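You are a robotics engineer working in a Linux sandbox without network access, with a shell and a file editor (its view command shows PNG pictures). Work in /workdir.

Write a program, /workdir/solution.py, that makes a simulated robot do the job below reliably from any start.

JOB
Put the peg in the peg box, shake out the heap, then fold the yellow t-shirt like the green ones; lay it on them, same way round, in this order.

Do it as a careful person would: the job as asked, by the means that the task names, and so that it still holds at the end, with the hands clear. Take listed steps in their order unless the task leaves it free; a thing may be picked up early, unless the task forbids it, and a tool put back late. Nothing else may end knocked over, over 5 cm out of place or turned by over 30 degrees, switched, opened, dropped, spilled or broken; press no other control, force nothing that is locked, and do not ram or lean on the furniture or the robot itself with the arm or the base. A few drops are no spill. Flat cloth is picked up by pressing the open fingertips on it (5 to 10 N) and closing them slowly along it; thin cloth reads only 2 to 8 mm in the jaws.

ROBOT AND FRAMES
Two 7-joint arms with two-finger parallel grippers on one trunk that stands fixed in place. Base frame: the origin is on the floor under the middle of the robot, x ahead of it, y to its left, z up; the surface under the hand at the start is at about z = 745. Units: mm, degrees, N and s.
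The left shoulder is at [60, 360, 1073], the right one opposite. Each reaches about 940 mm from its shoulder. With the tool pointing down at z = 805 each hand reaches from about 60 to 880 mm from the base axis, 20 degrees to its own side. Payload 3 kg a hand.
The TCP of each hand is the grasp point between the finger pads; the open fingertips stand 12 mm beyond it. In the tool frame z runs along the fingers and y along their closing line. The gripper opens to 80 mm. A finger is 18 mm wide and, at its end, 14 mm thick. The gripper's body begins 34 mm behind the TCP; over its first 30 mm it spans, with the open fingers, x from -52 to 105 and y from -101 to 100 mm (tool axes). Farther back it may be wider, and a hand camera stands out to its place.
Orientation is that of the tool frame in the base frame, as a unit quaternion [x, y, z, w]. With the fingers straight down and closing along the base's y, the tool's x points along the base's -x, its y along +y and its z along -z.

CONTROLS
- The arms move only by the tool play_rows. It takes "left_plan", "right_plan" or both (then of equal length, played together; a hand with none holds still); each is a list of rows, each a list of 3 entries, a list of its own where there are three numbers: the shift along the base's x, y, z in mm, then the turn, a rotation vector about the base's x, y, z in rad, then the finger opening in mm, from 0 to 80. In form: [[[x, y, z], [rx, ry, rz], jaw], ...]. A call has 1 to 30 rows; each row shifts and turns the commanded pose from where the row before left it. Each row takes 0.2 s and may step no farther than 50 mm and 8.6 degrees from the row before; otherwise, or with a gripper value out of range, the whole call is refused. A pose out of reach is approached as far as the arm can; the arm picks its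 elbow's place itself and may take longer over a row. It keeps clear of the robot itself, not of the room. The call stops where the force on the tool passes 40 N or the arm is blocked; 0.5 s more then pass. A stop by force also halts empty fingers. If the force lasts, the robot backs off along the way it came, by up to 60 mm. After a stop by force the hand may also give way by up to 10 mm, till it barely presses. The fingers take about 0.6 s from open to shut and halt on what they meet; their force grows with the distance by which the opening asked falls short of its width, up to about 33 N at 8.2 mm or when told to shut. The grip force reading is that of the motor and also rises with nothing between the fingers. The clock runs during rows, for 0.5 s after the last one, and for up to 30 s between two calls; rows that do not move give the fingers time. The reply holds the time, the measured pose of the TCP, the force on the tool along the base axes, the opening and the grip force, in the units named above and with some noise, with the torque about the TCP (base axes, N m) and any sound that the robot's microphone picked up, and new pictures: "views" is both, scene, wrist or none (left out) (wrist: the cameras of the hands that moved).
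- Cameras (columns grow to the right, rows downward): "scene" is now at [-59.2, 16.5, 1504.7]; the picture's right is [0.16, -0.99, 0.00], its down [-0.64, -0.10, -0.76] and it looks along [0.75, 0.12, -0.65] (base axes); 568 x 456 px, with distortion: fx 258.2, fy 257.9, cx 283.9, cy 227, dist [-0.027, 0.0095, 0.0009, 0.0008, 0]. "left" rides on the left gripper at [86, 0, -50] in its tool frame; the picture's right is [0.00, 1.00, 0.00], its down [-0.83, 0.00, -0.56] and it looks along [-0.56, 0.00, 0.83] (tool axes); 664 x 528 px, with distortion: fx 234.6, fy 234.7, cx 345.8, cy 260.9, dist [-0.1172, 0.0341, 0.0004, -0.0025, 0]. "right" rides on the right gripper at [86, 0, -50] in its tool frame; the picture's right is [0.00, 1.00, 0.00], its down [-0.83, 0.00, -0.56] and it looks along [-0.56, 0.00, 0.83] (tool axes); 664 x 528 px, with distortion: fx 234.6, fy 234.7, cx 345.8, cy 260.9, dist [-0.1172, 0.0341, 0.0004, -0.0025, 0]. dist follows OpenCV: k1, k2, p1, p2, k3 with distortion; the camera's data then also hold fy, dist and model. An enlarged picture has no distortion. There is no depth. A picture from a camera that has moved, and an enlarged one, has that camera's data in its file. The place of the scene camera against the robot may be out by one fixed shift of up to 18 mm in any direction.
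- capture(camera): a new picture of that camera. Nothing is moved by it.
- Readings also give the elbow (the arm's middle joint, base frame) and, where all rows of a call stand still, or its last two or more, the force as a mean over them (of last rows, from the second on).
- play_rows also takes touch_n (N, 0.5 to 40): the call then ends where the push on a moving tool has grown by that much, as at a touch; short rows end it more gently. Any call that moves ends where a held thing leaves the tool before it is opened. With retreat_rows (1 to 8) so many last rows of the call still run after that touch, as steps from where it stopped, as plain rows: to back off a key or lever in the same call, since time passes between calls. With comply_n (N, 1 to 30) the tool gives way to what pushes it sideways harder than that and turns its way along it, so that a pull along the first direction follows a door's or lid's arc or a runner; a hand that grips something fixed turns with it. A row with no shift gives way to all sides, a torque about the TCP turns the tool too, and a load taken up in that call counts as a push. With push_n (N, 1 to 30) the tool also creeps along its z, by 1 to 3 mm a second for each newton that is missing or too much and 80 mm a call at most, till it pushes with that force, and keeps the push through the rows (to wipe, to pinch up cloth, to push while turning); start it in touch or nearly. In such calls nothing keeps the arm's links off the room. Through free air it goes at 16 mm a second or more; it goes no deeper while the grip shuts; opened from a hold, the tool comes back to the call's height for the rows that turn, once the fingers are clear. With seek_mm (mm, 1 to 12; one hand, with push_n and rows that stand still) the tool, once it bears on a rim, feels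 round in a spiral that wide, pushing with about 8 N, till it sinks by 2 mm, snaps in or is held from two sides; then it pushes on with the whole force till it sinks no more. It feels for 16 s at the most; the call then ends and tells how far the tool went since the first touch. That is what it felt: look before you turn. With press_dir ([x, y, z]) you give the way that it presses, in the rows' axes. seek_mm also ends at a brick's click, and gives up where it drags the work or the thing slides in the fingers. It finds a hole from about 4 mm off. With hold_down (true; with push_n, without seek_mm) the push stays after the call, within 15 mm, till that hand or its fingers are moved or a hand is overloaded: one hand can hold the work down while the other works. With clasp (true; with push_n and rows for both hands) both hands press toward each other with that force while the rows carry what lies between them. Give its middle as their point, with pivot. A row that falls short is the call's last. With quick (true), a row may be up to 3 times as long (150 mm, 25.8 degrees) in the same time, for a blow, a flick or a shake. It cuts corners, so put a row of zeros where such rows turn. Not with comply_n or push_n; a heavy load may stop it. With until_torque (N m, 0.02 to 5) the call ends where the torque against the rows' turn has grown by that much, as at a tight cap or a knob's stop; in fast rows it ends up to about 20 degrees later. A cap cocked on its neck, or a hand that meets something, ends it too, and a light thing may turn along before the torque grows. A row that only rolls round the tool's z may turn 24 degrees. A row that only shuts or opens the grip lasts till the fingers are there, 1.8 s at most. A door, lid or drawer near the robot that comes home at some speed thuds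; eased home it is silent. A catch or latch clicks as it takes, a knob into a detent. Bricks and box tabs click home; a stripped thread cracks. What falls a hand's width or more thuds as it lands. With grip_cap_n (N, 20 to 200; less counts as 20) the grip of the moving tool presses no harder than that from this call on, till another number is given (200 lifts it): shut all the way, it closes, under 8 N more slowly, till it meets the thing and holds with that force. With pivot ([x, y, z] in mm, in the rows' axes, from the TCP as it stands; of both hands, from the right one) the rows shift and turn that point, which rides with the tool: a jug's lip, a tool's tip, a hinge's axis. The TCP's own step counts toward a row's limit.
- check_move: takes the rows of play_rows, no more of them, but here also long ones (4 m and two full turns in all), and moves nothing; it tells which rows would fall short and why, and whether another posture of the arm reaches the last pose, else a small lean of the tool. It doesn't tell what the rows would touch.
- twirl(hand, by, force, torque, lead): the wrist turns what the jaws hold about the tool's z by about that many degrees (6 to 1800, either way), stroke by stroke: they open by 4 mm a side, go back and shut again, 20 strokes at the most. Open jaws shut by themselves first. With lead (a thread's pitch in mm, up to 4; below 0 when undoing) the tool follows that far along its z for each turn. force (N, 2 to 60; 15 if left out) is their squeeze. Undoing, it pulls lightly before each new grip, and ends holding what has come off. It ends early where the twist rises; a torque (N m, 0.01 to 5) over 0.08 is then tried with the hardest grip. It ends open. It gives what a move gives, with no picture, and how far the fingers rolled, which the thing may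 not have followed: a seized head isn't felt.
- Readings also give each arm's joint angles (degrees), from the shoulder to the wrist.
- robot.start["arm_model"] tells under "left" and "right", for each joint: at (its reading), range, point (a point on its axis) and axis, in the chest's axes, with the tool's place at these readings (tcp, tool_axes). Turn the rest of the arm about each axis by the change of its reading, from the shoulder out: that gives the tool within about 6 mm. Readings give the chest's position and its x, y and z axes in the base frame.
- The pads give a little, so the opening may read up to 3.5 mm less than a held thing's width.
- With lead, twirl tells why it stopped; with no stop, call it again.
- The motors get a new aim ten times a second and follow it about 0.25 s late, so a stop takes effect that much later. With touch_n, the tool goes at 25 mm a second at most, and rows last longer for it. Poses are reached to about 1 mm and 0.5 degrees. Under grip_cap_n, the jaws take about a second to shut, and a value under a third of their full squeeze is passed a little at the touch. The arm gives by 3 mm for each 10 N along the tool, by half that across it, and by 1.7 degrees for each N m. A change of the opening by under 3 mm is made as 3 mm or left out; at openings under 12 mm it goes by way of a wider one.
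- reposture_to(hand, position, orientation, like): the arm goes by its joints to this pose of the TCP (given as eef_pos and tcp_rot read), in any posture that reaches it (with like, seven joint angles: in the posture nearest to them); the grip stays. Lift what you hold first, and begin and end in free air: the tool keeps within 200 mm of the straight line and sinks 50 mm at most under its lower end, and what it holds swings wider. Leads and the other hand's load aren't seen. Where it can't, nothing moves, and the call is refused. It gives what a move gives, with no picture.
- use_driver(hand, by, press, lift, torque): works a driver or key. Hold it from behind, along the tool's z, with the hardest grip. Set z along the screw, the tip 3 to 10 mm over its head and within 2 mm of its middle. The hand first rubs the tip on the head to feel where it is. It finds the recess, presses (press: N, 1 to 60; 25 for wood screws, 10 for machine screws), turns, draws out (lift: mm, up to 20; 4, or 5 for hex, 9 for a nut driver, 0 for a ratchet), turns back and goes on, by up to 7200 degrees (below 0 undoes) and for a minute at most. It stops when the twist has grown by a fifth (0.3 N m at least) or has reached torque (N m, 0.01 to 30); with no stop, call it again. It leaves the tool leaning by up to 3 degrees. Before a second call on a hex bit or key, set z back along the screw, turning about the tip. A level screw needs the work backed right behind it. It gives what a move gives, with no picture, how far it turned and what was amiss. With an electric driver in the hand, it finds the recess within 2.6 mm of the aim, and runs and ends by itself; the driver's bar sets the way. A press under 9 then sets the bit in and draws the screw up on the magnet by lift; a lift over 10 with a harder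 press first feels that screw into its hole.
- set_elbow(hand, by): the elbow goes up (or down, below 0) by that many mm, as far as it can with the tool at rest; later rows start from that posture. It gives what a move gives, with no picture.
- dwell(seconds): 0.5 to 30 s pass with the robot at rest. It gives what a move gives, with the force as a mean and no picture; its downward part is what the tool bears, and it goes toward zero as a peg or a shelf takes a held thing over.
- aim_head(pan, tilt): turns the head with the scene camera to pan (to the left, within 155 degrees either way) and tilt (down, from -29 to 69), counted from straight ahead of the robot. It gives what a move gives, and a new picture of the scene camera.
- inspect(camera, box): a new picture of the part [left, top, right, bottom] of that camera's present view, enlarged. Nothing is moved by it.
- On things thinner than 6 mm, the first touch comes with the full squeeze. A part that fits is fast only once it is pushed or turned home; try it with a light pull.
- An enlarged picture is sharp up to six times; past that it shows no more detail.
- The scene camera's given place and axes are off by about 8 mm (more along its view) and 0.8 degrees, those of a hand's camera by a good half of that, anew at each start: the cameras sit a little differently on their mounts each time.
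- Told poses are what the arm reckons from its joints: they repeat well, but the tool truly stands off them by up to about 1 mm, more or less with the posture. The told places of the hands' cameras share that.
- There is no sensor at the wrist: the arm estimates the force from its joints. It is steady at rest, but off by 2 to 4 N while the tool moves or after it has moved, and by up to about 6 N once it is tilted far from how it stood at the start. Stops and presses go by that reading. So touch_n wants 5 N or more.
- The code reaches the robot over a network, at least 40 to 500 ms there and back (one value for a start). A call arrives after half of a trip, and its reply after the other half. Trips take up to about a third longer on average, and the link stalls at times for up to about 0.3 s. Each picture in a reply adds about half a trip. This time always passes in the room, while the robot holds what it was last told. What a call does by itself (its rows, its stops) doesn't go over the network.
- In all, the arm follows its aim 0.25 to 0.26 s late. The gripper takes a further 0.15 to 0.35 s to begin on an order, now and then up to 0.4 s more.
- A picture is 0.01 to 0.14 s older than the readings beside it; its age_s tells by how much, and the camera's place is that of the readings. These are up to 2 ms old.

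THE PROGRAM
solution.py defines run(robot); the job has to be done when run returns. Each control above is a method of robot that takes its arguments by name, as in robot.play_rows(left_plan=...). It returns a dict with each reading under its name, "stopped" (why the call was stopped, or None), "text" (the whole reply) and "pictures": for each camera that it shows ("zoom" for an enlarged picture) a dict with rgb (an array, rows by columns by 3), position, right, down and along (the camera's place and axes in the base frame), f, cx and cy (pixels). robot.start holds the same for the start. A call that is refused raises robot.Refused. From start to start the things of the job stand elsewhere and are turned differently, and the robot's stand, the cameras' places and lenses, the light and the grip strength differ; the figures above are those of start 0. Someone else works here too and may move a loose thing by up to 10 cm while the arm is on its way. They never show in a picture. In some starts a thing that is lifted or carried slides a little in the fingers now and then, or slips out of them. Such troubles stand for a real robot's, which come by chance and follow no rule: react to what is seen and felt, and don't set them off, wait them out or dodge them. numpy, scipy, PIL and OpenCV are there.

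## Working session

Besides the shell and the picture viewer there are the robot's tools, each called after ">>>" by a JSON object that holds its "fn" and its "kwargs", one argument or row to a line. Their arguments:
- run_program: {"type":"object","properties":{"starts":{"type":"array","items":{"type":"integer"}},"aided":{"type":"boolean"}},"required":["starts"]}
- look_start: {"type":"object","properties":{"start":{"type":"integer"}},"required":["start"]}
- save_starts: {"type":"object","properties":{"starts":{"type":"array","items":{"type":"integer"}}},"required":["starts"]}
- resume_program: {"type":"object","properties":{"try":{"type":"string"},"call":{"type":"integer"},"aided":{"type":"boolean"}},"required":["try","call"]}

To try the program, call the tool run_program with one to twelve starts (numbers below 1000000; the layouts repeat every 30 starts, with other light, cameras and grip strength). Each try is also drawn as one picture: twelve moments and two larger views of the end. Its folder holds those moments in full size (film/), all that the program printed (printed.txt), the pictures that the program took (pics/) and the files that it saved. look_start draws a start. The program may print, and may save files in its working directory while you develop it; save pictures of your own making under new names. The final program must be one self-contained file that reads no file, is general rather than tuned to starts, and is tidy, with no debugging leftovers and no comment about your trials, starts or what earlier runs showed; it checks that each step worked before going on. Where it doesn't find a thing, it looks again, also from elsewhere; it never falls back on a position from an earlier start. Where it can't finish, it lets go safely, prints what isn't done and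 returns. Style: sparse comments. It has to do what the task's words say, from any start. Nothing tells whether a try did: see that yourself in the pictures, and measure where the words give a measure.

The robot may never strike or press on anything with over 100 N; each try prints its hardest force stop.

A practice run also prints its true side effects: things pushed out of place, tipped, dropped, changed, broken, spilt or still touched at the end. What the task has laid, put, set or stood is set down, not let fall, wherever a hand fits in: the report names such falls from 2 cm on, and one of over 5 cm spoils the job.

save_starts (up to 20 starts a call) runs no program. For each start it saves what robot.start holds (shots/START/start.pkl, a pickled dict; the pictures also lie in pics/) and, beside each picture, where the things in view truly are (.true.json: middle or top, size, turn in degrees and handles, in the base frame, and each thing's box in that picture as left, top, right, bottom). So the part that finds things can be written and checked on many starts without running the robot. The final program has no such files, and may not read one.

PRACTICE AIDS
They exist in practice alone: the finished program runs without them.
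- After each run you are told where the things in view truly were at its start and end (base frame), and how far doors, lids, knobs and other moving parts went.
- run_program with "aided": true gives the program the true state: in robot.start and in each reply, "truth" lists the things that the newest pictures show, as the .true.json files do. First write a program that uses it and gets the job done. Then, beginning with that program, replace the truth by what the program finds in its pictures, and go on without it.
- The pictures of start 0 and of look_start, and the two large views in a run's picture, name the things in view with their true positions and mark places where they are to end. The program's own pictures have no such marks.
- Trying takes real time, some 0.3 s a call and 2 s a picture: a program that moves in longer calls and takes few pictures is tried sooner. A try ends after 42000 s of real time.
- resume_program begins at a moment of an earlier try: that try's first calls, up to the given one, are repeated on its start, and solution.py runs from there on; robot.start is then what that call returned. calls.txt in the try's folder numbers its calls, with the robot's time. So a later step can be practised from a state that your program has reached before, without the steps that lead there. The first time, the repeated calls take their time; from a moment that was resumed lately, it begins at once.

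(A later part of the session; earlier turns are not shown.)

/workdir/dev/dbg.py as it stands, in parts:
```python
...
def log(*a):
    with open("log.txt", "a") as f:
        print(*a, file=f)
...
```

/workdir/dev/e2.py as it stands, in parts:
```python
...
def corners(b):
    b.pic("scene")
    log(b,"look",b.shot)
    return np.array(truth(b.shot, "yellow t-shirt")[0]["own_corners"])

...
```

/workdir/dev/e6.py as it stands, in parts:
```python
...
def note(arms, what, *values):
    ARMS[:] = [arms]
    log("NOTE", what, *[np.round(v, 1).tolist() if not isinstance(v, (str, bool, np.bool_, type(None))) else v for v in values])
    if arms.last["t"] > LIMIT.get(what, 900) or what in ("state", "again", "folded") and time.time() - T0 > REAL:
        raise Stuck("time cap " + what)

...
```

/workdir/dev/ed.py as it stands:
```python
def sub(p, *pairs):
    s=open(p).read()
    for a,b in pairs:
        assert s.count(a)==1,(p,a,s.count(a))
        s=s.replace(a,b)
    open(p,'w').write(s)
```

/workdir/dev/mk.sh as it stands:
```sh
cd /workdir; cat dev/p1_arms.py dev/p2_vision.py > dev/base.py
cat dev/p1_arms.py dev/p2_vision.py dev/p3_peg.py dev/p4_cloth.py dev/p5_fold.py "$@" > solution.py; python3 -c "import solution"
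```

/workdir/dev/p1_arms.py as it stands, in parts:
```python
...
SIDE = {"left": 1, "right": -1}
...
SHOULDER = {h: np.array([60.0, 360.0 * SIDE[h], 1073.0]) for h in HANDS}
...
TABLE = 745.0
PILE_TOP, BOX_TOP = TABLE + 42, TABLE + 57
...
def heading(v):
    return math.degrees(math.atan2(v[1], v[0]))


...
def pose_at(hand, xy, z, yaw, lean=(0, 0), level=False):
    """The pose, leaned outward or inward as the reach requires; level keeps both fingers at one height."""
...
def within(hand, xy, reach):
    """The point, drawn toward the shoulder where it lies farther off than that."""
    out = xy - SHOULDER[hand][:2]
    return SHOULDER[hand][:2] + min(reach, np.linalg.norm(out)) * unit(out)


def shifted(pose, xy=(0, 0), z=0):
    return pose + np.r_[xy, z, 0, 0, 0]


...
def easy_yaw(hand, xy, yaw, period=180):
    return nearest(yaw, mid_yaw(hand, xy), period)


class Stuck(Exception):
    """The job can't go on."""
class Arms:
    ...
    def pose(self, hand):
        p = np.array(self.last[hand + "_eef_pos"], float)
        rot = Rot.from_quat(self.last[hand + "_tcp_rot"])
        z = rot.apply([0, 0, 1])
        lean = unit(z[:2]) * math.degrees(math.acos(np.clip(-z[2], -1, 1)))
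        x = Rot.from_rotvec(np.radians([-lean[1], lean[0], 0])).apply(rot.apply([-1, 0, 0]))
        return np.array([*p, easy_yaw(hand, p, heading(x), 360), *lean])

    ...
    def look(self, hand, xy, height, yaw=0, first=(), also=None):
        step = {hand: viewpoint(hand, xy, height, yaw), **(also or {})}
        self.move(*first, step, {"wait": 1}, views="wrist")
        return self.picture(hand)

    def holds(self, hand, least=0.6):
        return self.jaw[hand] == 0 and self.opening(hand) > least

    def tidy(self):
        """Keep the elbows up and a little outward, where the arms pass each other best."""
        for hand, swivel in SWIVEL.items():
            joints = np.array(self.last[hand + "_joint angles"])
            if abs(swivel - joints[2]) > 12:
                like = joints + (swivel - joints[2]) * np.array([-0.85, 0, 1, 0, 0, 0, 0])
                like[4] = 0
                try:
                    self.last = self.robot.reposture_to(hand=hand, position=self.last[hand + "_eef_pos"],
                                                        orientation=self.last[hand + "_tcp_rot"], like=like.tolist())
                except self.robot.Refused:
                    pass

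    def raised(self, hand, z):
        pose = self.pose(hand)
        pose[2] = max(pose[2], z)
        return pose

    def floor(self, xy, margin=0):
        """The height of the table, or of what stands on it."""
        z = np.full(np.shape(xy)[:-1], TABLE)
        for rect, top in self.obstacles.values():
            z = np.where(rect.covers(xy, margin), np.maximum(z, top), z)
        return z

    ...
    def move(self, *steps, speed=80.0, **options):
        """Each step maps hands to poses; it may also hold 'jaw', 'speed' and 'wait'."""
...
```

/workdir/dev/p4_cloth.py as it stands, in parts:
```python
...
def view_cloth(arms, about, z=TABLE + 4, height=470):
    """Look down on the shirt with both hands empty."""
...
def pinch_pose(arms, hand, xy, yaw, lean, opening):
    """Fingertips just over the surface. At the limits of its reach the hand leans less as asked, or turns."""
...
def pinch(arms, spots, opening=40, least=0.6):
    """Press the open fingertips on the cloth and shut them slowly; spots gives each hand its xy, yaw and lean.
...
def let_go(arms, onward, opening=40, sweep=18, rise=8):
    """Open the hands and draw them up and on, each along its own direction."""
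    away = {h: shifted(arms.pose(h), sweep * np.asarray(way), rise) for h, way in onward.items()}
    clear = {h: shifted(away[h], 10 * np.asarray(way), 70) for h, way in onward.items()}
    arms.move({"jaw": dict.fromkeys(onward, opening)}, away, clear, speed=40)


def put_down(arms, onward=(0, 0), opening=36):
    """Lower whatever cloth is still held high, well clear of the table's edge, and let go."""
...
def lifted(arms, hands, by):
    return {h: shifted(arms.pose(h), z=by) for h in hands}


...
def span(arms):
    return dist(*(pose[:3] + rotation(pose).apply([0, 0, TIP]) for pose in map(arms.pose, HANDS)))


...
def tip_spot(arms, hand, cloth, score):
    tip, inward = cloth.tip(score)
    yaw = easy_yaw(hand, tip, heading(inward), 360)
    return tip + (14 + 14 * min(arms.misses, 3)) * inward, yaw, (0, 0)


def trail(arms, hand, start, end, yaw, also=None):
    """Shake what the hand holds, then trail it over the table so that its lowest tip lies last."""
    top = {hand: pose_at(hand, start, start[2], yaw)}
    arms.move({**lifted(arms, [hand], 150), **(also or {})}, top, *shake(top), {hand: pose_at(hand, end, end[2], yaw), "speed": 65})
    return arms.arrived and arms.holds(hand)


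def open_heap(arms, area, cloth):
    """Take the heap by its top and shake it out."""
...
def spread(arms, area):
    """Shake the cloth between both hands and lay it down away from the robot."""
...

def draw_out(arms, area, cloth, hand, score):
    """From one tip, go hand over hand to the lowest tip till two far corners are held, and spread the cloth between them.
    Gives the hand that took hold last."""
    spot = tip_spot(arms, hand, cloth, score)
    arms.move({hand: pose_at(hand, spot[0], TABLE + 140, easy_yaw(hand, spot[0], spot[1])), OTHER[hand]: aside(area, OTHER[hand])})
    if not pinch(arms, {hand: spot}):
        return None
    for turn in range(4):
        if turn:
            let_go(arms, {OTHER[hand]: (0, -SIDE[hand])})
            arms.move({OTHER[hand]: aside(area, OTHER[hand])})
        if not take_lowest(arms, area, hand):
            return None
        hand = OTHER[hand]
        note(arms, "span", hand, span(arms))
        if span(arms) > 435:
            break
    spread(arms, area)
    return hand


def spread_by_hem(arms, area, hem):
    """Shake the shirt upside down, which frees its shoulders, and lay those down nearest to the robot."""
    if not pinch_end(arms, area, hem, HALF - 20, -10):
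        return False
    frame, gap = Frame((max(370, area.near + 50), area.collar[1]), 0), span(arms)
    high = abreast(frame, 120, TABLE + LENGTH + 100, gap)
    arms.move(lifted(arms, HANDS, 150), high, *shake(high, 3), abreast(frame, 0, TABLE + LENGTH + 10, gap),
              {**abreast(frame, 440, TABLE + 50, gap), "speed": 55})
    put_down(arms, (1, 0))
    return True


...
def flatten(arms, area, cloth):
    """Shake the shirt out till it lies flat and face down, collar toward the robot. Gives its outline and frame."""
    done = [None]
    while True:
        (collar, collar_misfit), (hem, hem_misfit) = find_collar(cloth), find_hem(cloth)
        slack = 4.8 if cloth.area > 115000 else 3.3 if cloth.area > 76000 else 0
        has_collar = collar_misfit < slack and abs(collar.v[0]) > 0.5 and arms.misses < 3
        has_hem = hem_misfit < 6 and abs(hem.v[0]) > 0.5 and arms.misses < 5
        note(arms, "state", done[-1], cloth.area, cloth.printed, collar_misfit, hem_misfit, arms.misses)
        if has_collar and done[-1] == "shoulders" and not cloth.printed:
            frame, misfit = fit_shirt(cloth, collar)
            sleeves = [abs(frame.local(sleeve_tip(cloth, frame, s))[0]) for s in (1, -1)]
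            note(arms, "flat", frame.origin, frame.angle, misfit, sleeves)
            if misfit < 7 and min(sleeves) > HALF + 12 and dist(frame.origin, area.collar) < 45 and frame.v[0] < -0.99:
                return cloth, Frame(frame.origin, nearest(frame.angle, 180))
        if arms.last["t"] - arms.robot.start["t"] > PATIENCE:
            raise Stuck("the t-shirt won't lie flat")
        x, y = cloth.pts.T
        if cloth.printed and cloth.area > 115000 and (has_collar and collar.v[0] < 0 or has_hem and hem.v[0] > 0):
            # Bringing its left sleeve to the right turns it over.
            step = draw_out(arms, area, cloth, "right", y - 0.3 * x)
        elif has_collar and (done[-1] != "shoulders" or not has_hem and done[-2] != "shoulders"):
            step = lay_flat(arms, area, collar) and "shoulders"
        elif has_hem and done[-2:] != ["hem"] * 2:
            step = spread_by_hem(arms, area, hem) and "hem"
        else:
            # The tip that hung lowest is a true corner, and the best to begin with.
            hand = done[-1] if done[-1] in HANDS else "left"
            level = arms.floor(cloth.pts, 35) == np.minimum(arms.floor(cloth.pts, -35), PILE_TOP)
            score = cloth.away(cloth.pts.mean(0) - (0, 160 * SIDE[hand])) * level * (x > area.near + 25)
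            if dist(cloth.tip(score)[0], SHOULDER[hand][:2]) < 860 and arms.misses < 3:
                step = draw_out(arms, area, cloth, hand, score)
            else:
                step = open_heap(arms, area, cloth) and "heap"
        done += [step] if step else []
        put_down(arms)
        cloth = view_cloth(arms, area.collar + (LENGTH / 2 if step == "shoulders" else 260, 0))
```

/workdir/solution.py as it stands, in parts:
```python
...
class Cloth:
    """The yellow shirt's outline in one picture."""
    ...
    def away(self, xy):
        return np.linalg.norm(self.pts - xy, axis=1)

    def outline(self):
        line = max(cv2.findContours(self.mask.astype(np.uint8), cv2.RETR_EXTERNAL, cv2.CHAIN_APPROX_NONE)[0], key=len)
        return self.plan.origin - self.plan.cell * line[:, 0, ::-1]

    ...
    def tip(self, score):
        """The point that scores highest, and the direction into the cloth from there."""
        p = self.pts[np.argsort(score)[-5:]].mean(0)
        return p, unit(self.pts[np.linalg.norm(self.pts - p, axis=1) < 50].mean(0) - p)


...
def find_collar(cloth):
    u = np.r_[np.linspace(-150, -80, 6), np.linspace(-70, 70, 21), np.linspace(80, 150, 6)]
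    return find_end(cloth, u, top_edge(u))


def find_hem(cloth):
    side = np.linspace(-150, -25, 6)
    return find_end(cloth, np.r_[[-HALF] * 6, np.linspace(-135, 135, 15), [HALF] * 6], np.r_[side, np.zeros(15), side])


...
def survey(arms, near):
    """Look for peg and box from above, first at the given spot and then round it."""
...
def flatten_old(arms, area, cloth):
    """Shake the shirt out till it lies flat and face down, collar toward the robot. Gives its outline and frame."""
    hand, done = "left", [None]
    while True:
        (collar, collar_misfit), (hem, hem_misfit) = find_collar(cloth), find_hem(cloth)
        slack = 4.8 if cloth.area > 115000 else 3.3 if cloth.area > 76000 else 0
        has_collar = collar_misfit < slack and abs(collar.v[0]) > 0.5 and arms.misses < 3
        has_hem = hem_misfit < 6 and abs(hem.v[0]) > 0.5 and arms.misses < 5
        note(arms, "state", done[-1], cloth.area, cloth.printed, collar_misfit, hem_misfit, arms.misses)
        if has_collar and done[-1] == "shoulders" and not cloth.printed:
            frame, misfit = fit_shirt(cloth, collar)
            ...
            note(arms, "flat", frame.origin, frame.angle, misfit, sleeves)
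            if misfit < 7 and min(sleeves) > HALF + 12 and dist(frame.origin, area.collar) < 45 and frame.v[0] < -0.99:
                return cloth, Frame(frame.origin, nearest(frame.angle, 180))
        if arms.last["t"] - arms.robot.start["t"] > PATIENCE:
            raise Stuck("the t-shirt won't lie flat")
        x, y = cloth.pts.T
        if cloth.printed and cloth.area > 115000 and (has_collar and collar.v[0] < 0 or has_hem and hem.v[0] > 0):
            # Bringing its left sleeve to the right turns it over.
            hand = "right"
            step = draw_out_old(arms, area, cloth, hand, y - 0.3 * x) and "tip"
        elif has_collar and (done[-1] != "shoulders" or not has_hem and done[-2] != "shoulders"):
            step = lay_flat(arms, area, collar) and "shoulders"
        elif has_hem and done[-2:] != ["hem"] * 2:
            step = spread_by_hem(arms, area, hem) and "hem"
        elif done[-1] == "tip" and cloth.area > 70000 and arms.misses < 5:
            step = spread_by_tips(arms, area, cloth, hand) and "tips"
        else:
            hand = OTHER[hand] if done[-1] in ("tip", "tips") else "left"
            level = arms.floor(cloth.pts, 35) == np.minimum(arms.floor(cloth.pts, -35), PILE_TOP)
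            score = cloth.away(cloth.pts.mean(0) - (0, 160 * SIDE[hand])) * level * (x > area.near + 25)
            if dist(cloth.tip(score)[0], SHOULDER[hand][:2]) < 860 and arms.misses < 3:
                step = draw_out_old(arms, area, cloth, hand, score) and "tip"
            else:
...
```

View /workdir/out/a.png

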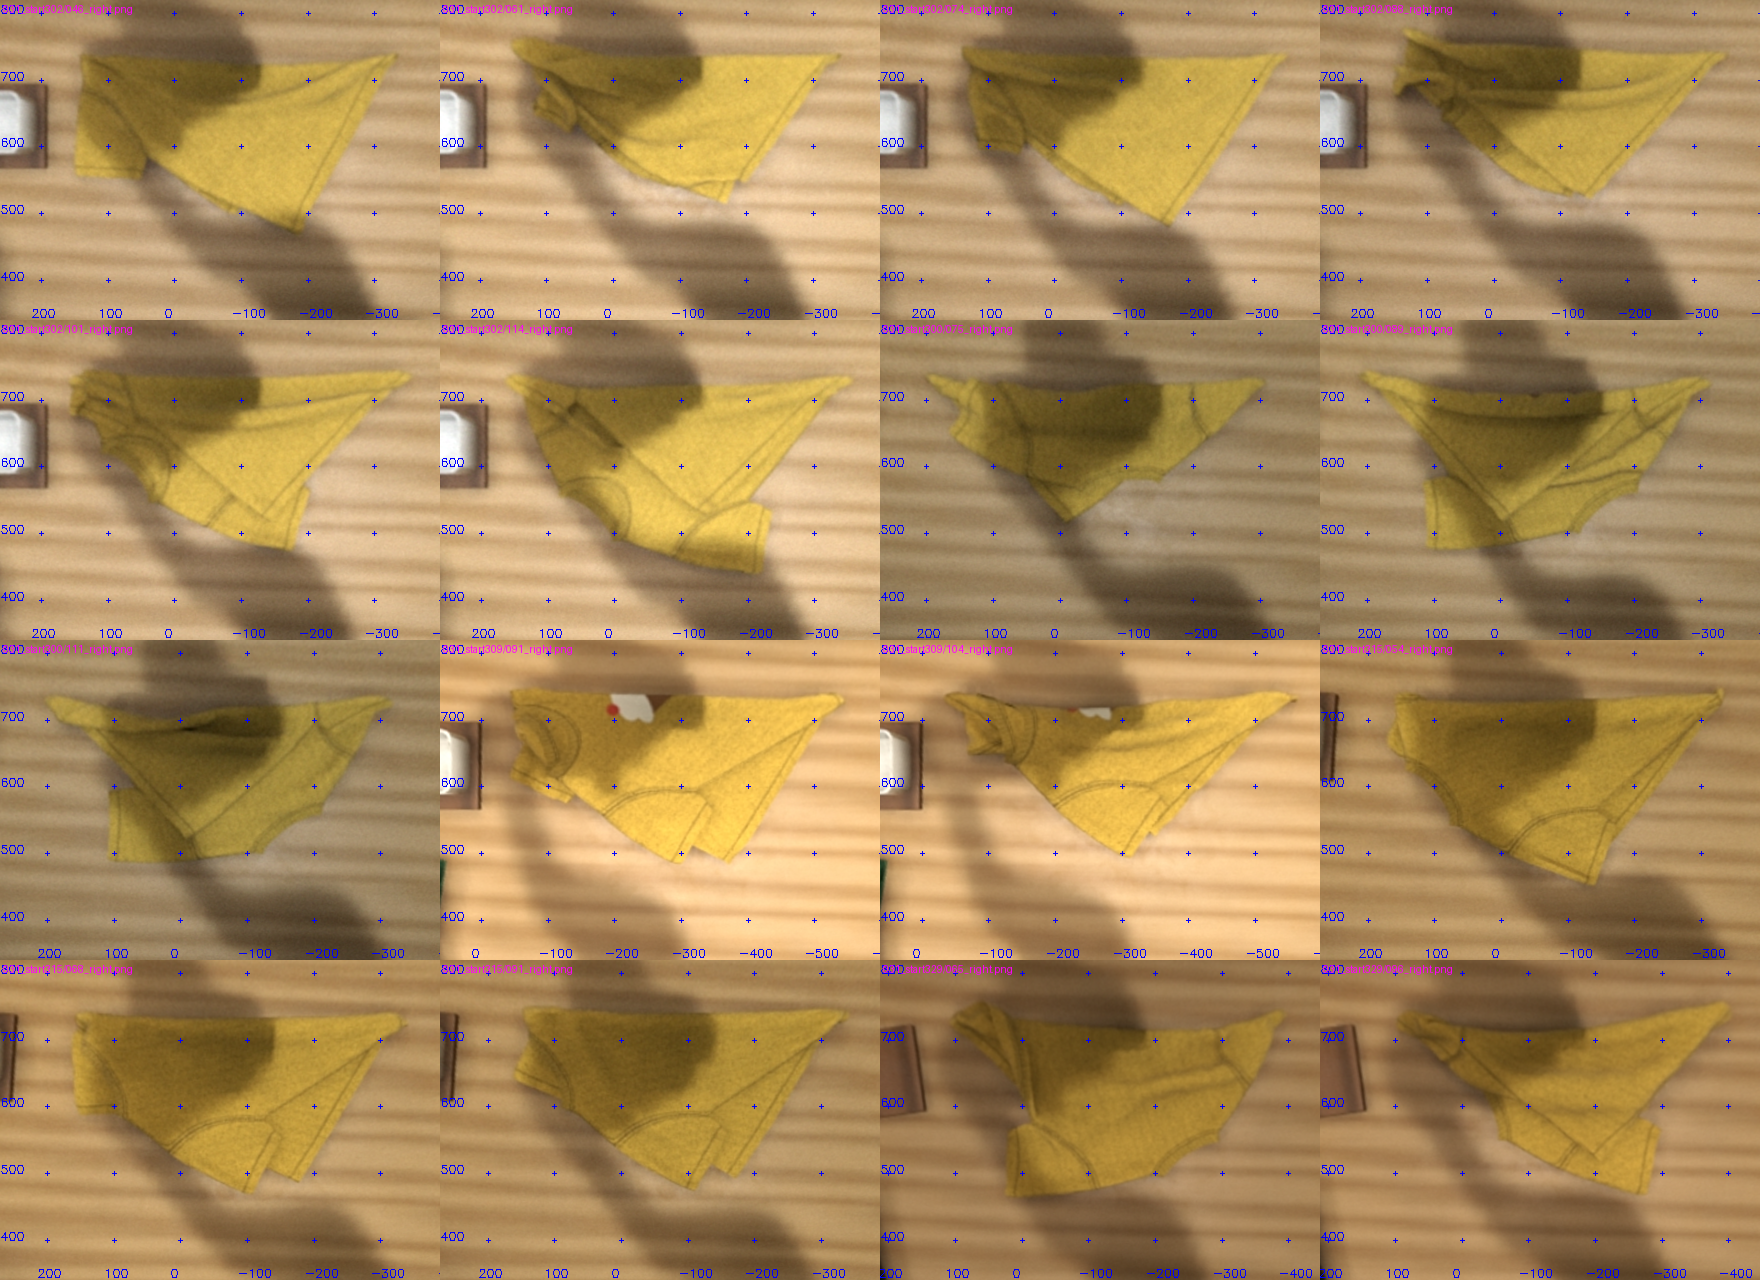

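```bash
cd /workdir; python3 - <<'E'
s=open("dev/keep030/p4_cloth.py").read()
old=s[s.index("def draw_out"):s.index("def spread_by_hem")]
new='''def hang_out(arms, area):
    """Trail what the right hand holds to the right, which leaves a true corner for the left hand."""
    x, y = area.near + 270, area.middle[1] + 230
    arms.move({"left": pose_at("left", (470, max(y + 330, 390)), TABLE + 260, -45)})
    return trail(arms, "right", (x, y, TABLE + 540), (x, y - 550, TABLE + 50), 80) and "hung"


def hang_by_tip(arms, area, cloth, score):
    return pinch(arms, {"right": tip_spot(arms, "right", cloth, score)}) and hang_out(arms, area)


def draw_out(arms, area, spot):
    """Hang the cloth from the left hand and take its lowest tip with the right; spread it if these are far corners."""
    x, y = within("left", np.array([area.near + 260, max(area.middle[1] - 230, -330)]), 840)
    start, end = np.array([x, y, TABLE + 540]), np.array([max(area.near + 170, 420), y + 560, TABLE + 95])
    arms.move({"left": pose_at("left", spot[0], TABLE + 140, easy_yaw("left", spot[0], spot[1])),
               "right": pose_at("right", (470, min(y - 330, -390)), TABLE + 260, 45)})
    if not (pinch(arms, {"left": spot}) and trail(arms, "left", start, end, -80)):
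        return None
    about = (start + 0.25 * (end - start))[:2]
    for _ in range(3):
        first = [{"right": arms.raised("right", TABLE + 110), "jaw": {"right": 80}}]
        cloth = Cloth(arms.look("right", about, 380, 80, first), about)
        score = cloth.away(end[:2]) * (cloth.pts[:, 1] < end[1])
        if cloth.area > 5000 and pinch(arms, {"right": tip_spot(arms, "right", cloth, score)}):
            note(arms, "span", "right", span(arms))
            if span(arms) > 435:
                spread(arms, area)
                return "spread"
            let_go(arms, {"left": (0, 1)})
            return hang_out(arms, area)
    return None


def open_further(arms, area, cloth, last):
    """Work from tip to tip. After a spread, the one on the right is the true corner."""
    if arms.misses > 2:
        return open_heap(arms, area, cloth) and "heap"
    level = arms.floor(cloth.pts, 35) == np.minimum(arms.floor(cloth.pts, -35), PILE_TOP)
    score = cloth.away(cloth.pts.mean(0) + (0, 160 if last == "spread" else -160)) * level * (cloth.pts[:, 0] > area.near + 25)
    spot = tip_spot(arms, "left", cloth, score)
    if last == "spread" or pinch_pose(arms, "left", *spot, 40) is None:
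        return hang_by_tip(arms, area, cloth, score)
    return draw_out(arms, area, spot)


'''
s=s.replace(old,new)
a=s.index('''        elif done[-1] == "tip" and cloth.area'''); b=s.index('''        done += [step]''')
s=s[:a]+'''        else:
            step = open_further(arms, area, cloth, done[-1])
'''+s[b:]
open("dev/p4_cloth.py","w").write(s)
E
PYTHONPATH=dev python3 - <<'E'
from ed import sub
sub("dev/p4_cloth.py",
('''            hand = "right"
            step = draw_out(arms, area, cloth, hand, y - 0.3 * x) and "tip"
''','''            step = hang_by_tip(arms, area, cloth, cloth.pts @ (-0.3, 1))
'''),
('''        x, y = cloth.pts.T
''',''),
('''    hand, done = "left", [None]''','''    done = [None]'''),
('''def trail(arms, hand, start, end, yaw, also=None):''','''def trail(arms, hand, start, end, yaw):'''),
('''{**lifted(arms, [hand], 150), **(also or {})}, top''','''lifted(arms, [hand], 150), top'''))
sub("dev/p1_arms.py",
('''                like = joints + (swivel - joints[2]) * np.array([-0.85, 0, 1, 0, 0, 0, 0])
                like[4] = 0
''','''                bearing = -SIDE[hand] * heading(self.pose(hand)[:2] - SHOULDER[hand][:2])
                like = [bearing - 0.85 * swivel, float(np.clip(joints[1], -15, 45)), swivel, joints[3], 0, *joints[5:]]
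'''),('''like=like.tolist())''','''like=like)'''),
('''np.array(self.last[hand + "_joint angles"])''','''list(self.last[hand + "_joint angles"])'''))
E
cat > dev/e8.py <<'E'

VAR = [0]
def hang_out(arms, area):
    x, y = area.near + 270, area.middle[1] + 230
    arms.move({"left": pose_at("left", (470, max(y + 330, 390)), TABLE + 260, -45)})
    VAR[0] = (VAR[0] + 1) % 3; log("NOTE trial", "hang right var", VAR[0])
    if VAR[0] == 0:
        return trail(arms, "right", (x, y, TABLE + 540), (x, y - 550, TABLE + 50), 80) and "hung"
    at = lambda dy, z, dx=0: {"right": pose_at("right", (x + dx, y - dy), TABLE + z, 80)}
    top = at(0, 600)
    if VAR[0] == 1:
        sh = [{**at(0, 490), "speed": 140}, {**top, "speed": 140}] * 3
    else:
        sh = [{**at(0, 600, -55), "speed": 140}, {**at(0, 600, 55), "speed": 140}] * 3 + [top, {"wait": 2}]
    arms.move(lifted(arms, ["right"], 150), top, *sh, {**at(40, 530), "speed": 65}, {**at(300, 370), "speed": 65}, {**at(550, 50), "speed": 65})
    return arms.arrived and arms.holds("right") and "hung"

def trial(arms, area, cloth):
    rng = np.random.default_rng(int(cloth.area)); VAR[0] = int(rng.integers(3)); last = "start"
    while True:
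        c, h = find_collar(cloth)[1], find_hem(cloth)[1]
        note(arms, "state", last, cloth.area, cloth.printed, c, h, arms.misses)
        if arms.last["t"] > 430: raise Stuck("done")
        if last == "start" or h < 6 or c < 3.3 and cloth.area > 76000:
            line = cloth.outline(); ok = (line[:, 0] < 720) & (line[:, 0] > 400) & (arms.floor(line, 70) == TABLE); line = line[ok] if ok.any() else line
            score = -cloth.away(line[rng.integers(len(line))]); spot = tip_spot(arms, "left", cloth, score)
            log("NOTE trial", "random x var x")
            step = draw_out(arms, area, spot) if pinch_pose(arms, "left", *spot, 40) is not None else hang_by_tip(arms, area, cloth, score)
        else:
            step = open_further(arms, area, cloth, last)
        last = step or last
        put_down(arms)
        cloth = view_cloth(arms, area.collar + (260, 0))

def quick_peg(arms, near):
    box = survey(arms, near)[1]
    arms.move({"left": shifted(arms.pose("left"), z=10), "jaw": {"left": 80}}, views="wrist")
    return box
flatten, stow_peg = trial, quick_peg
E
sed -i 's/(draw_out\\w\*|lowest|by_tips|heap)/(draw_out\\w*|lowest|by_tips?|heap)/' dev/st3.py
sh dev/mk.sh dev/dbg.py dev/e6.py dev/e8.py; cat dev/fake.py >> solution.py;  cd out; rm -f log.txt; timeout 500 python3 ../dev/mock.py 0 2>&1 | tail -7; grep -E "NOTE" log.txt | head -12; grep -A1 REACH log.txt | cut -c1-120 | head; cd ..; sh dev/mk.sh dev/dbg.py dev/e6.py dev/e8.py; grep -n "by_tips" dev/st3.py
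```

```text
Not done: shake out the heap, fold the t-shirt, lay it on the green ones (done).
END 0 434.2
NOTE area 288.0 306.0 [590.0, -51.0] [315, -55] [444.0, 469.1] 183.0 218.8
NOTE state start 27968.0 False 6.9 21.2 0
NOTE trial random x var x
NOTE span right 460.3
NOTE state spread 105384.0 False 0.6 12.9 0
NOTE trial random x var x
NOTE span right 613.2
NOTE state spread 104960.0 False 0.7 0.4 0
NOTE trial random x var x
NOTE span right 662.7
NOTE state spread 46480.0 False 0.8 2.4 0
NOTE trial random x var x
10:        if l.startswith('#') and re.search(r'(draw_out\w*|lowest|by_tips?|heap)/pinch\]',l):
```

>>> {"fn": "run_program", "kwargs": {
  "starts": [330,335,339,344,350,354,355,357,365,369,380,385],
  "aided": true
}}

```text
start 330: the program ran to its end; ended at 457 s after 118 calls; force stops 0; side effects: none; picture: runs/032_start330/film.png
truly, at the start (base frame, mm): peg middle [657.0, 488.0, 763.0], turned 9.0 degrees; peg pot top [685.0, 367.0, 759.0], turned -90.0 degrees; yellow t-shirt middle [844.0, -253.0, 777.0], its own corners (two of the hem, then the upper outer ends) [[767.0, -232.0, 746.0], [839.0, -248.0, 746.0], [859.0, -363.0, 746.0], [817.0, -163.0, 746.0]], the middle of its top edge [916.0, -302.0, 750.0], 20% lying open; peg box middle [685.0, 367.0, 777.0], turned -90.0 degrees; folded green t-shirt middle [444.0, 469.0, 776.0], turned -80.0 degrees; small board middle [685.0, 415.0, 750.0], turned -90.0 degrees; folded green t-shirt middle [455.0, 481.0, 755.0], turned -82.0 degrees
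truly, at the end (base frame, mm): peg middle [657.0, 488.0, 763.0], turned 9.0 degrees; peg pot top [685.0, 367.0, 759.0], turned -90.0 degrees; yellow t-shirt middle [628.0, -35.0, 751.0], its own corners (two of the hem, then the upper outer ends) [[732.0, -302.0, 753.0], [549.0, -74.0, 762.0], [733.0, 193.0, 746.0], [416.0, -152.0, 748.0]], the middle of its top edge [514.0, 96.0, 747.0], 70% lying open; folded green t-shirt middle [444.0, 469.0, 776.0], turned -80.0 degrees; folded green t-shirt middle [455.0, 481.0, 755.0], turned -82.0 degrees; peg box middle [685.0, 367.0, 777.0], turned -90.0 degrees; small board middle [685.0, 415.0, 750.0], turned -90.0 degrees
Not done: shake out the heap, fold the t-shirt, lay it on the green ones (done).

start 335: the program ran to its end; ended at 435 s after 110 calls; force stops 0; side effects: none; picture: runs/032_start335/film.png
truly, at the start (base frame, mm): peg middle [684.0, 222.0, 763.0], turned 166.0 degrees; peg pot top [685.0, 117.0, 759.0], turned -90.0 degrees; yellow t-shirt middle [802.0, -498.0, 777.0], its own corners (two of the hem, then the upper outer ends) [[726.0, -520.0, 746.0], [795.0, -496.0, 746.0], [872.0, -584.0, 746.0], [732.0, -435.0, 746.0]], the middle of its top edge [889.0, -502.0, 750.0], 21% lying open; peg box middle [685.0, 117.0, 777.0], turned -90.0 degrees; folded green t-shirt middle [442.0, 209.0, 776.0], turned -86.0 degrees; small board middle [685.0, 165.0, 750.0], turned -90.0 degrees; folded green t-shirt middle [454.0, 216.0, 755.0], turned -88.0 degrees; red-checked towel middle [820.0, 386.0, 771.0], its own corners [[805.0, 366.0, 746.0], [923.0, 349.0, 752.0], [796.0, 343.0, 794.0], [688.0, 354.0, 754.0]], 16% lying open
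truly, at the end (base frame, mm): peg middle [684.0, 222.0, 763.0], turned 166.0 degrees; peg pot top [685.0, 117.0, 759.0], turned -90.0 degrees; yellow t-shirt middle [543.0, -362.0, 757.0], its own corners (two of the hem, then the upper outer ends) [[539.0, -633.0, 748.0], [548.0, -410.0, 746.0], [564.0, -126.0, 746.0], [501.0, -316.0, 762.0]], the middle of its top edge [593.0, -223.0, 749.0], 39% lying open; folded green t-shirt middle [442.0, 214.0, 776.0], turned -85.0 degrees; folded green t-shirt middle [454.0, 216.0, 755.0], turned -88.0 degrees; small board middle [685.0, 165.0, 750.0], turned -90.0 degrees; red-checked towel middle [820.0, 386.0, 771.0], its own corners [[805.0, 366.0, 746.0], [923.0, 349.0, 752.0], [796.0, 343.0, 794.0], [688.0, 354.0, 754.0]], 16% lying open; peg box middle [685.0, 117.0, 777.0], turned -90.0 degrees
Not done: shake out the heap, fold the t-shirt, lay it on the green ones (done).

start 339: the program ran to its end; ended at 437 s after 122 calls; force stops 0; side effects: none; picture: runs/032_start339/film.png
truly, at the start (base frame, mm): peg middle [650.0, 216.0, 763.0], turned 92.0 degrees; peg pot top [635.0, 67.0, 759.0], turned -90.0 degrees; yellow t-shirt middle [673.0, -548.0, 777.0], its own corners (two of the hem, then the upper outer ends) [[595.0, -563.0, 746.0], [666.0, -546.0, 746.0], [735.0, -640.0, 746.0], [609.0, -479.0, 746.0]], the middle of its top edge [759.0, -560.0, 750.0], 21% lying open; peg box middle [635.0, 67.0, 777.0], turned -90.0 degrees; small board middle [635.0, 115.0, 750.0], turned -90.0 degrees; folded green t-shirt middle [407.0, 144.0, 776.0], turned -92.0 degrees; folded green t-shirt middle [417.0, 145.0, 755.0], turned -95.0 degrees
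truly, at the end (base frame, mm): peg middle [650.0, 216.0, 763.0], turned 92.0 degrees; peg pot top [635.0, 67.0, 759.0], turned -90.0 degrees; yellow t-shirt middle [510.0, -531.0, 765.0], its own corners (two of the hem, then the upper outer ends) [[491.0, -411.0, 747.0], [530.0, -411.0, 779.0], [410.0, -510.0, 746.0], [582.0, -401.0, 746.0]], the middle of its top edge [467.0, -506.0, 768.0], 25% lying open; red-checked towel middle [770.0, 336.0, 771.0], its own corners [[755.0, 316.0, 746.0], [873.0, 299.0, 752.0], [746.0, 293.0, 794.0], [638.0, 304.0, 754.0]], 16% lying open; folded green t-shirt middle [407.0, 144.0, 776.0], turned -92.0 degrees; folded green t-shirt middle [417.0, 145.0, 755.0], turned -95.0 degrees; small board middle [635.0, 115.0, 750.0], turned -90.0 degrees; peg box middle [635.0, 67.0, 777.0], turned -90.0 degrees
Not done: shake out the heap, fold the t-shirt, lay it on the green ones (done).

start 344: the program ran to its end; ended at 470 s after 108 calls; force stops 0; side effects: none; picture: runs/032_start344/film.png
truly, at the start (base frame, mm): peg middle [597.0, 520.0, 763.0], turned 123.0 degrees; peg pot top [631.0, 368.0, 759.0], turned -90.0 degrees; yellow t-shirt middle [765.0, -211.0, 777.0], its own corners (two of the hem, then the upper outer ends) [[686.0, -207.0, 746.0], [759.0, -207.0, 746.0], [805.0, -314.0, 746.0], [718.0, -129.0, 746.0]], the middle of its top edge [846.0, -241.0, 750.0], 21% lying open; peg box middle [631.0, 368.0, 777.0], turned -90.0 degrees; folded green t-shirt middle [393.0, 455.0, 776.0], turned -88.0 degrees; folded green t-shirt middle [403.0, 460.0, 755.0], turned -90.0 degrees; small board middle [631.0, 416.0, 750.0], turned -90.0 degrees
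truly, at the end (base frame, mm): peg middle [597.0, 520.0, 763.0], turned 123.0 degrees; peg pot top [631.0, 368.0, 759.0], turned -90.0 degrees; yellow t-shirt middle [638.0, -56.0, 751.0], its own corners (two of the hem, then the upper outer ends) [[740.0, -314.0, 756.0], [527.0, -95.0, 751.0], [728.0, 203.0, 753.0], [463.0, -193.0, 746.0]], the middle of its top edge [530.0, 62.0, 747.0], 62% lying open; peg box middle [631.0, 368.0, 777.0], turned -90.0 degrees; folded green t-shirt middle [393.0, 455.0, 776.0], turned -88.0 degrees; small board middle [631.0, 416.0, 750.0], turned -90.0 degrees; folded green t-shirt middle [403.0, 460.0, 755.0], turned -90.0 degrees; red-checked towel middle [770.0, 636.0, 771.0], its own corners [[755.0, 616.0, 746.0], [872.0, 599.0, 752.0], [746.0, 593.0, 794.0], [638.0, 604.0, 754.0]], 16% lying open
Not done: shake out the heap, fold the t-shirt, lay it on the green ones (done).

start 350: the program ran to its end; ended at 462 s after 122 calls; force stops 0; side effects: none; picture: runs/032_start350/film.png
truly, at the start (base frame, mm): peg middle [641.0, 203.0, 763.0], turned 26.0 degrees; peg pot top [644.0, 68.0, 759.0], turned -93.0 degrees; yellow t-shirt middle [771.0, -561.0, 777.0], its own corners (two of the hem, then the upper outer ends) [[692.0, -558.0, 746.0], [765.0, -557.0, 746.0], [811.0, -664.0, 746.0], [724.0, -479.0, 746.0]], the middle of its top edge [852.0, -591.0, 750.0], 21% lying open; peg box middle [644.0, 68.0, 777.0], turned -93.0 degrees; small board middle [647.0, 116.0, 750.0], turned -93.0 degrees; folded green t-shirt middle [405.0, 186.0, 776.0], turned -85.0 degrees; folded green t-shirt middle [417.0, 193.0, 755.0], turned -88.0 degrees
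truly, at the end (base frame, mm): peg middle [641.0, 203.0, 763.0], turned 26.0 degrees; peg pot top [644.0, 68.0, 759.0], turned -93.0 degrees; yellow t-shirt middle [657.0, -278.0, 752.0], its own corners (two of the hem, then the upper outer ends) [[733.0, -552.0, 756.0], [544.0, -345.0, 754.0], [712.0, -97.0, 746.0], [463.0, -346.0, 752.0]], the middle of its top edge [599.0, -126.0, 747.0], 58% lying open; folded green t-shirt middle [405.0, 187.0, 776.0], turned -85.0 degrees; folded green t-shirt middle [417.0, 193.0, 755.0], turned -88.0 degrees; red-checked towel middle [770.0, 336.0, 771.0], its own corners [[755.0, 316.0, 746.0], [873.0, 299.0, 752.0], [746.0, 293.0, 794.0], [638.0, 304.0, 754.0]], 16% lying open; small board middle [647.0, 116.0, 750.0], turned -93.0 degrees; peg box middle [644.0, 68.0, 777.0], turned -93.0 degrees
Not done: shake out the heap, fold the t-shirt, lay it on the green ones (done).

start 354: the program ran to its end; ended at 449 s after 114 calls; force stops 0; side effects: none; picture: runs/032_start354/film.png
truly, at the start (base frame, mm): peg middle [585.0, 290.0, 763.0], turned 102.0 degrees; peg pot top [635.0, 167.0, 759.0], turned -90.0 degrees; yellow t-shirt middle [773.0, -469.0, 777.0], its own corners (two of the hem, then the upper outer ends) [[695.0, -461.0, 746.0], [767.0, -465.0, 746.0], [806.0, -575.0, 746.0], [732.0, -384.0, 746.0]], the middle of its top edge [853.0, -505.0, 750.0], 21% lying open; folded green t-shirt middle [377.0, 277.0, 776.0], turned -89.0 degrees; folded green t-shirt middle [387.0, 281.0, 755.0], turned -92.0 degrees; peg box middle [635.0, 167.0, 777.0], turned -90.0 degrees; small board middle [635.0, 215.0, 750.0], turned -90.0 degrees
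truly, at the end (base frame, mm): peg middle [585.0, 290.0, 763.0], turned 102.0 degrees; peg pot top [635.0, 167.0, 759.0], turned -90.0 degrees; yellow t-shirt middle [513.0, -301.0, 758.0], its own corners (two of the hem, then the upper outer ends) [[472.0, -578.0, 752.0], [505.0, -395.0, 746.0], [550.0, -133.0, 746.0], [493.0, -326.0, 746.0]], the middle of its top edge [514.0, -145.0, 747.0], 39% lying open; folded green t-shirt middle [377.0, 277.0, 776.0], turned -89.0 degrees; folded green t-shirt middle [387.0, 281.0, 755.0], turned -92.0 degrees; small board middle [635.0, 215.0, 750.0], turned -90.0 degrees; peg box middle [635.0, 167.0, 777.0], turned -90.0 degrees; red-checked towel middle [770.0, 436.0, 771.0], its own corners [[755.0, 416.0, 746.0], [873.0, 399.0, 752.0], [746.0, 393.0, 794.0], [638.0, 404.0, 754.0]], 16% lying open
Not done: shake out the heap, fold the t-shirt, lay it on the green ones (done).

start 355: the program ran to its end; ended at 431 s after 106 calls; force stops 0; side effects: none; picture: runs/032_start355/film.png
truly, at the start (base frame, mm): peg middle [662.0, 220.0, 763.0], turned -169.0 degrees; peg pot top [685.0, 117.0, 759.0], turned -90.0 degrees; yellow t-shirt middle [797.0, -488.0, 777.0], its own corners (two of the hem, then the upper outer ends) [[724.0, -518.0, 746.0], [789.0, -487.0, 746.0], [876.0, -565.0, 746.0], [720.0, -433.0, 746.0]], the middle of its top edge [884.0, -482.0, 750.0], 21% lying open; folded green t-shirt middle [455.0, 183.0, 776.0], turned -92.0 degrees; folded green t-shirt middle [465.0, 184.0, 755.0], turned -95.0 degrees; peg box middle [685.0, 117.0, 777.0], turned -90.0 degrees; small board middle [685.0, 165.0, 750.0], turned -90.0 degrees
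truly, at the end (base frame, mm): peg middle [662.0, 220.0, 763.0], turned -169.0 degrees; peg pot top [685.0, 117.0, 759.0], turned -90.0 degrees; yellow t-shirt middle [571.0, -383.0, 761.0], its own corners (two of the hem, then the upper outer ends) [[523.0, -603.0, 753.0], [480.0, -475.0, 747.0], [621.0, -202.0, 752.0], [534.0, -382.0, 746.0]], the middle of its top edge [524.0, -304.0, 751.0], 35% lying open; folded green t-shirt middle [455.0, 183.0, 776.0], turned -92.0 degrees; folded green t-shirt middle [465.0, 184.0, 755.0], turned -95.0 degrees; small board middle [685.0, 165.0, 750.0], turned -90.0 degrees; red-checked towel middle [820.0, 386.0, 771.0], its own corners [[805.0, 366.0, 746.0], [923.0, 349.0, 752.0], [796.0, 343.0, 794.0], [688.0, 354.0, 754.0]], 16% lying open; peg box middle [685.0, 117.0, 777.0], turned -90.0 degrees
Not done: shake out the heap, fold the t-shirt, lay it on the green ones (done).

start 357: the program ran to its end; ended at 454 s after 110 calls; force stops 0; side effects: none; picture: runs/032_start357/film.png
truly, at the start (base frame, mm): peg middle [696.0, 324.0, 763.0], turned -65.0 degrees; peg pot top [751.0, 169.0, 759.0], turned -87.0 degrees; yellow t-shirt middle [830.0, -441.0, 777.0], its own corners (two of the hem, then the upper outer ends) [[752.0, -457.0, 746.0], [823.0, -439.0, 746.0], [893.0, -532.0, 746.0], [764.0, -373.0, 746.0]], the middle of its top edge [916.0, -451.0, 750.0], 21% lying open; folded green t-shirt middle [509.0, 277.0, 776.0], turned -85.0 degrees; folded green t-shirt middle [521.0, 284.0, 755.0], turned -88.0 degrees; peg box middle [751.0, 169.0, 777.0], turned -87.0 degrees; small board middle [749.0, 217.0, 750.0], turned -87.0 degrees
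truly, at the end (base frame, mm): peg middle [696.0, 324.0, 763.0], turned -65.0 degrees; peg pot top [751.0, 169.0, 759.0], turned -87.0 degrees; yellow t-shirt middle [664.0, -230.0, 755.0], its own corners (two of the hem, then the upper outer ends) [[714.0, 13.0, 747.0], [548.0, -83.0, 750.0], [621.0, -399.0, 753.0], [544.0, -245.0, 747.0]], the middle of its top edge [717.0, -431.0, 758.0], 48% lying open; folded green t-shirt middle [509.0, 277.0, 776.0], turned -85.0 degrees; folded green t-shirt middle [521.0, 284.0, 755.0], turned -88.0 degrees; small board middle [749.0, 217.0, 750.0], turned -87.0 degrees; peg box middle [751.0, 169.0, 777.0], turned -87.0 degrees; red-checked towel middle [870.0, 437.0, 771.0], its own corners [[855.0, 416.0, 746.0], [972.0, 399.0, 752.0], [846.0, 393.0, 794.0], [738.0, 405.0, 754.0]], 16% lying open
Not done: shake out the heap, fold the t-shirt, lay it on the green ones (done).

start 365: the program ran to its end; ended at 451 s after 118 calls; force stops 0; side effects: none; picture: runs/032_start365/film.png
truly, at the start (base frame, mm): peg middle [684.0, 222.0, 763.0], turned 166.0 degrees; peg pot top [685.0, 117.0, 759.0], turned -90.0 degrees; yellow t-shirt middle [802.0, -498.0, 777.0], its own corners (two of the hem, then the upper outer ends) [[726.0, -520.0, 746.0], [795.0, -496.0, 746.0], [872.0, -584.0, 746.0], [732.0, -435.0, 746.0]], the middle of its top edge [889.0, -502.0, 750.0], 21% lying open; folded green t-shirt middle [442.0, 209.0, 776.0], turned -86.0 degrees; peg box middle [685.0, 117.0, 777.0], turned -90.0 degrees; folded green t-shirt middle [454.0, 216.0, 755.0], turned -88.0 degrees; small board middle [685.0, 165.0, 750.0], turned -90.0 degrees
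truly, at the end (base frame, mm): peg middle [684.0, 222.0, 763.0], turned 166.0 degrees; peg pot top [685.0, 117.0, 759.0], turned -90.0 degrees; yellow t-shirt middle [534.0, -371.0, 758.0], its own corners (two of the hem, then the upper outer ends) [[515.0, -150.0, 747.0], [513.0, -290.0, 766.0], [562.0, -627.0, 752.0], [634.0, -202.0, 755.0]], the middle of its top edge [614.0, -463.0, 747.0], 43% lying open; folded green t-shirt middle [442.0, 210.0, 776.0], turned -85.0 degrees; folded green t-shirt middle [454.0, 216.0, 755.0], turned -88.0 degrees; small board middle [685.0, 165.0, 750.0], turned -90.0 degrees; red-checked towel middle [820.0, 386.0, 771.0], its own corners [[805.0, 366.0, 746.0], [923.0, 349.0, 752.0], [796.0, 343.0, 794.0], [688.0, 354.0, 754.0]], 16% lying open; peg box middle [685.0, 117.0, 777.0], turned -90.0 degrees
Not done: shake out the heap, fold the t-shirt, lay it on the green ones (done).

start 369: the program ran to its end; ended at 436 s after 111 calls; force stops 0; side effects: none; picture: runs/032_start369/film.png
truly, at the start (base frame, mm): peg middle [650.0, 216.0, 763.0], turned 92.0 degrees; peg pot top [635.0, 67.0, 759.0], turned -90.0 degrees; yellow t-shirt middle [673.0, -548.0, 777.0], its own corners (two of the hem, then the upper outer ends) [[595.0, -563.0, 746.0], [666.0, -546.0, 746.0], [735.0, -640.0, 746.0], [609.0, -479.0, 746.0]], the middle of its top edge [759.0, -560.0, 750.0], 21% lying open; folded green t-shirt middle [407.0, 144.0, 776.0], turned -92.0 degrees; folded green t-shirt middle [417.0, 145.0, 755.0], turned -95.0 degrees; peg box middle [635.0, 67.0, 777.0], turned -90.0 degrees; small board middle [635.0, 115.0, 750.0], turned -90.0 degrees
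truly, at the end (base frame, mm): peg middle [650.0, 216.0, 763.0], turned 92.0 degrees; peg pot top [635.0, 67.0, 759.0], turned -90.0 degrees; yellow t-shirt middle [510.0, -488.0, 762.0], its own corners (two of the hem, then the upper outer ends) [[489.0, -448.0, 749.0], [496.0, -622.0, 747.0], [513.0, -562.0, 746.0], [557.0, -254.0, 751.0]], the middle of its top edge [464.0, -416.0, 746.0], 33% lying open; red-checked towel middle [770.0, 336.0, 771.0], its own corners [[755.0, 316.0, 746.0], [873.0, 299.0, 752.0], [746.0, 293.0, 794.0], [638.0, 304.0, 754.0]], 16% lying open; folded green t-shirt middle [406.0, 146.0, 776.0], turned -90.0 degrees; folded green t-shirt middle [417.0, 145.0, 755.0], turned -95.0 degrees; small board middle [635.0, 115.0, 750.0], turned -90.0 degrees; peg box middle [635.0, 67.0, 777.0], turned -90.0 degrees
Not done: shake out the heap, fold the t-shirt, lay it on the green ones (done).

start 380: the program ran to its end; ended at 441 s after 116 calls; force stops 0; side effects: none; picture: runs/032_start380/film.png
truly, at the start (base frame, mm): peg middle [641.0, 203.0, 763.0], turned 26.0 degrees; peg pot top [644.0, 68.0, 759.0], turned -93.0 degrees; yellow t-shirt middle [771.0, -561.0, 777.0], its own corners (two of the hem, then the upper outer ends) [[692.0, -558.0, 746.0], [765.0, -557.0, 746.0], [811.0, -664.0, 746.0], [724.0, -479.0, 746.0]], the middle of its top edge [852.0, -592.0, 750.0], 21% lying open; peg box middle [644.0, 68.0, 777.0], turned -93.0 degrees; folded green t-shirt middle [405.0, 186.0, 776.0], turned -85.0 degrees; small board middle [647.0, 115.0, 750.0], turned -93.0 degrees; folded green t-shirt middle [417.0, 193.0, 755.0], turned -88.0 degrees
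truly, at the end (base frame, mm): peg middle [641.0, 203.0, 763.0], turned 26.0 degrees; peg pot top [644.0, 68.0, 759.0], turned -93.0 degrees; yellow t-shirt middle [625.0, -310.0, 751.0], its own corners (two of the hem, then the upper outer ends) [[409.0, -161.0, 747.0], [428.0, -471.0, 750.0], [727.0, -527.0, 748.0], [734.0, -57.0, 754.0]], the middle of its top edge [648.0, -299.0, 747.0], 76% lying open; folded green t-shirt middle [403.0, 196.0, 776.0], turned -84.0 degrees; folded green t-shirt middle [417.0, 195.0, 755.0], turned -88.0 degrees; red-checked towel middle [770.0, 336.0, 771.0], its own corners [[755.0, 316.0, 746.0], [873.0, 299.0, 752.0], [746.0, 293.0, 794.0], [638.0, 304.0, 754.0]], 16% lying open; small board middle [647.0, 115.0, 750.0], turned -93.0 degrees; peg box middle [644.0, 68.0, 777.0], turned -93.0 degrees
Not done: shake out the heap, fold the t-shirt, lay it on the green ones (done).

start 385: the program ran to its end; ended at 434 s after 104 calls; force stops 0; side effects: none; picture: runs/032_start385/film.png
truly, at the start (base frame, mm): peg middle [662.0, 220.0, 763.0], turned -169.0 degrees; peg pot top [685.0, 117.0, 759.0], turned -90.0 degrees; yellow t-shirt middle [797.0, -488.0, 777.0], its own corners (two of the hem, then the upper outer ends) [[724.0, -518.0, 746.0], [789.0, -487.0, 746.0], [876.0, -565.0, 746.0], [720.0, -433.0, 746.0]], the middle of its top edge [884.0, -482.0, 750.0], 21% lying open; folded green t-shirt middle [455.0, 183.0, 776.0], turned -92.0 degrees; folded green t-shirt middle [465.0, 184.0, 755.0], turned -95.0 degrees; peg box middle [685.0, 117.0, 777.0], turned -90.0 degrees; small board middle [685.0, 165.0, 750.0], turned -90.0 degrees
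truly, at the end (base frame, mm): peg middle [662.0, 220.0, 763.0], turned -169.0 degrees; peg pot top [685.0, 117.0, 759.0], turned -90.0 degrees; yellow t-shirt middle [548.0, -402.0, 760.0], its own corners (two of the hem, then the upper outer ends) [[607.0, -174.0, 749.0], [493.0, -216.0, 753.0], [494.0, -513.0, 746.0], [475.0, -402.0, 753.0]], the middle of its top edge [528.0, -614.0, 747.0], 40% lying open; folded green t-shirt middle [455.0, 183.0, 776.0], turned -92.0 degrees; folded green t-shirt middle [465.0, 184.0, 755.0], turned -95.0 degrees; small board middle [685.0, 165.0, 750.0], turned -90.0 degrees; red-checked towel middle [820.0, 386.0, 771.0], its own corners [[805.0, 366.0, 746.0], [923.0, 349.0, 752.0], [796.0, 343.0, 794.0], [688.0, 354.0, 754.0]], 16% lying open; peg box middle [685.0, 117.0, 777.0], turned -90.0 degrees
Not done: shake out the heap, fold the t-shirt, lay it on the green ones (done).
```

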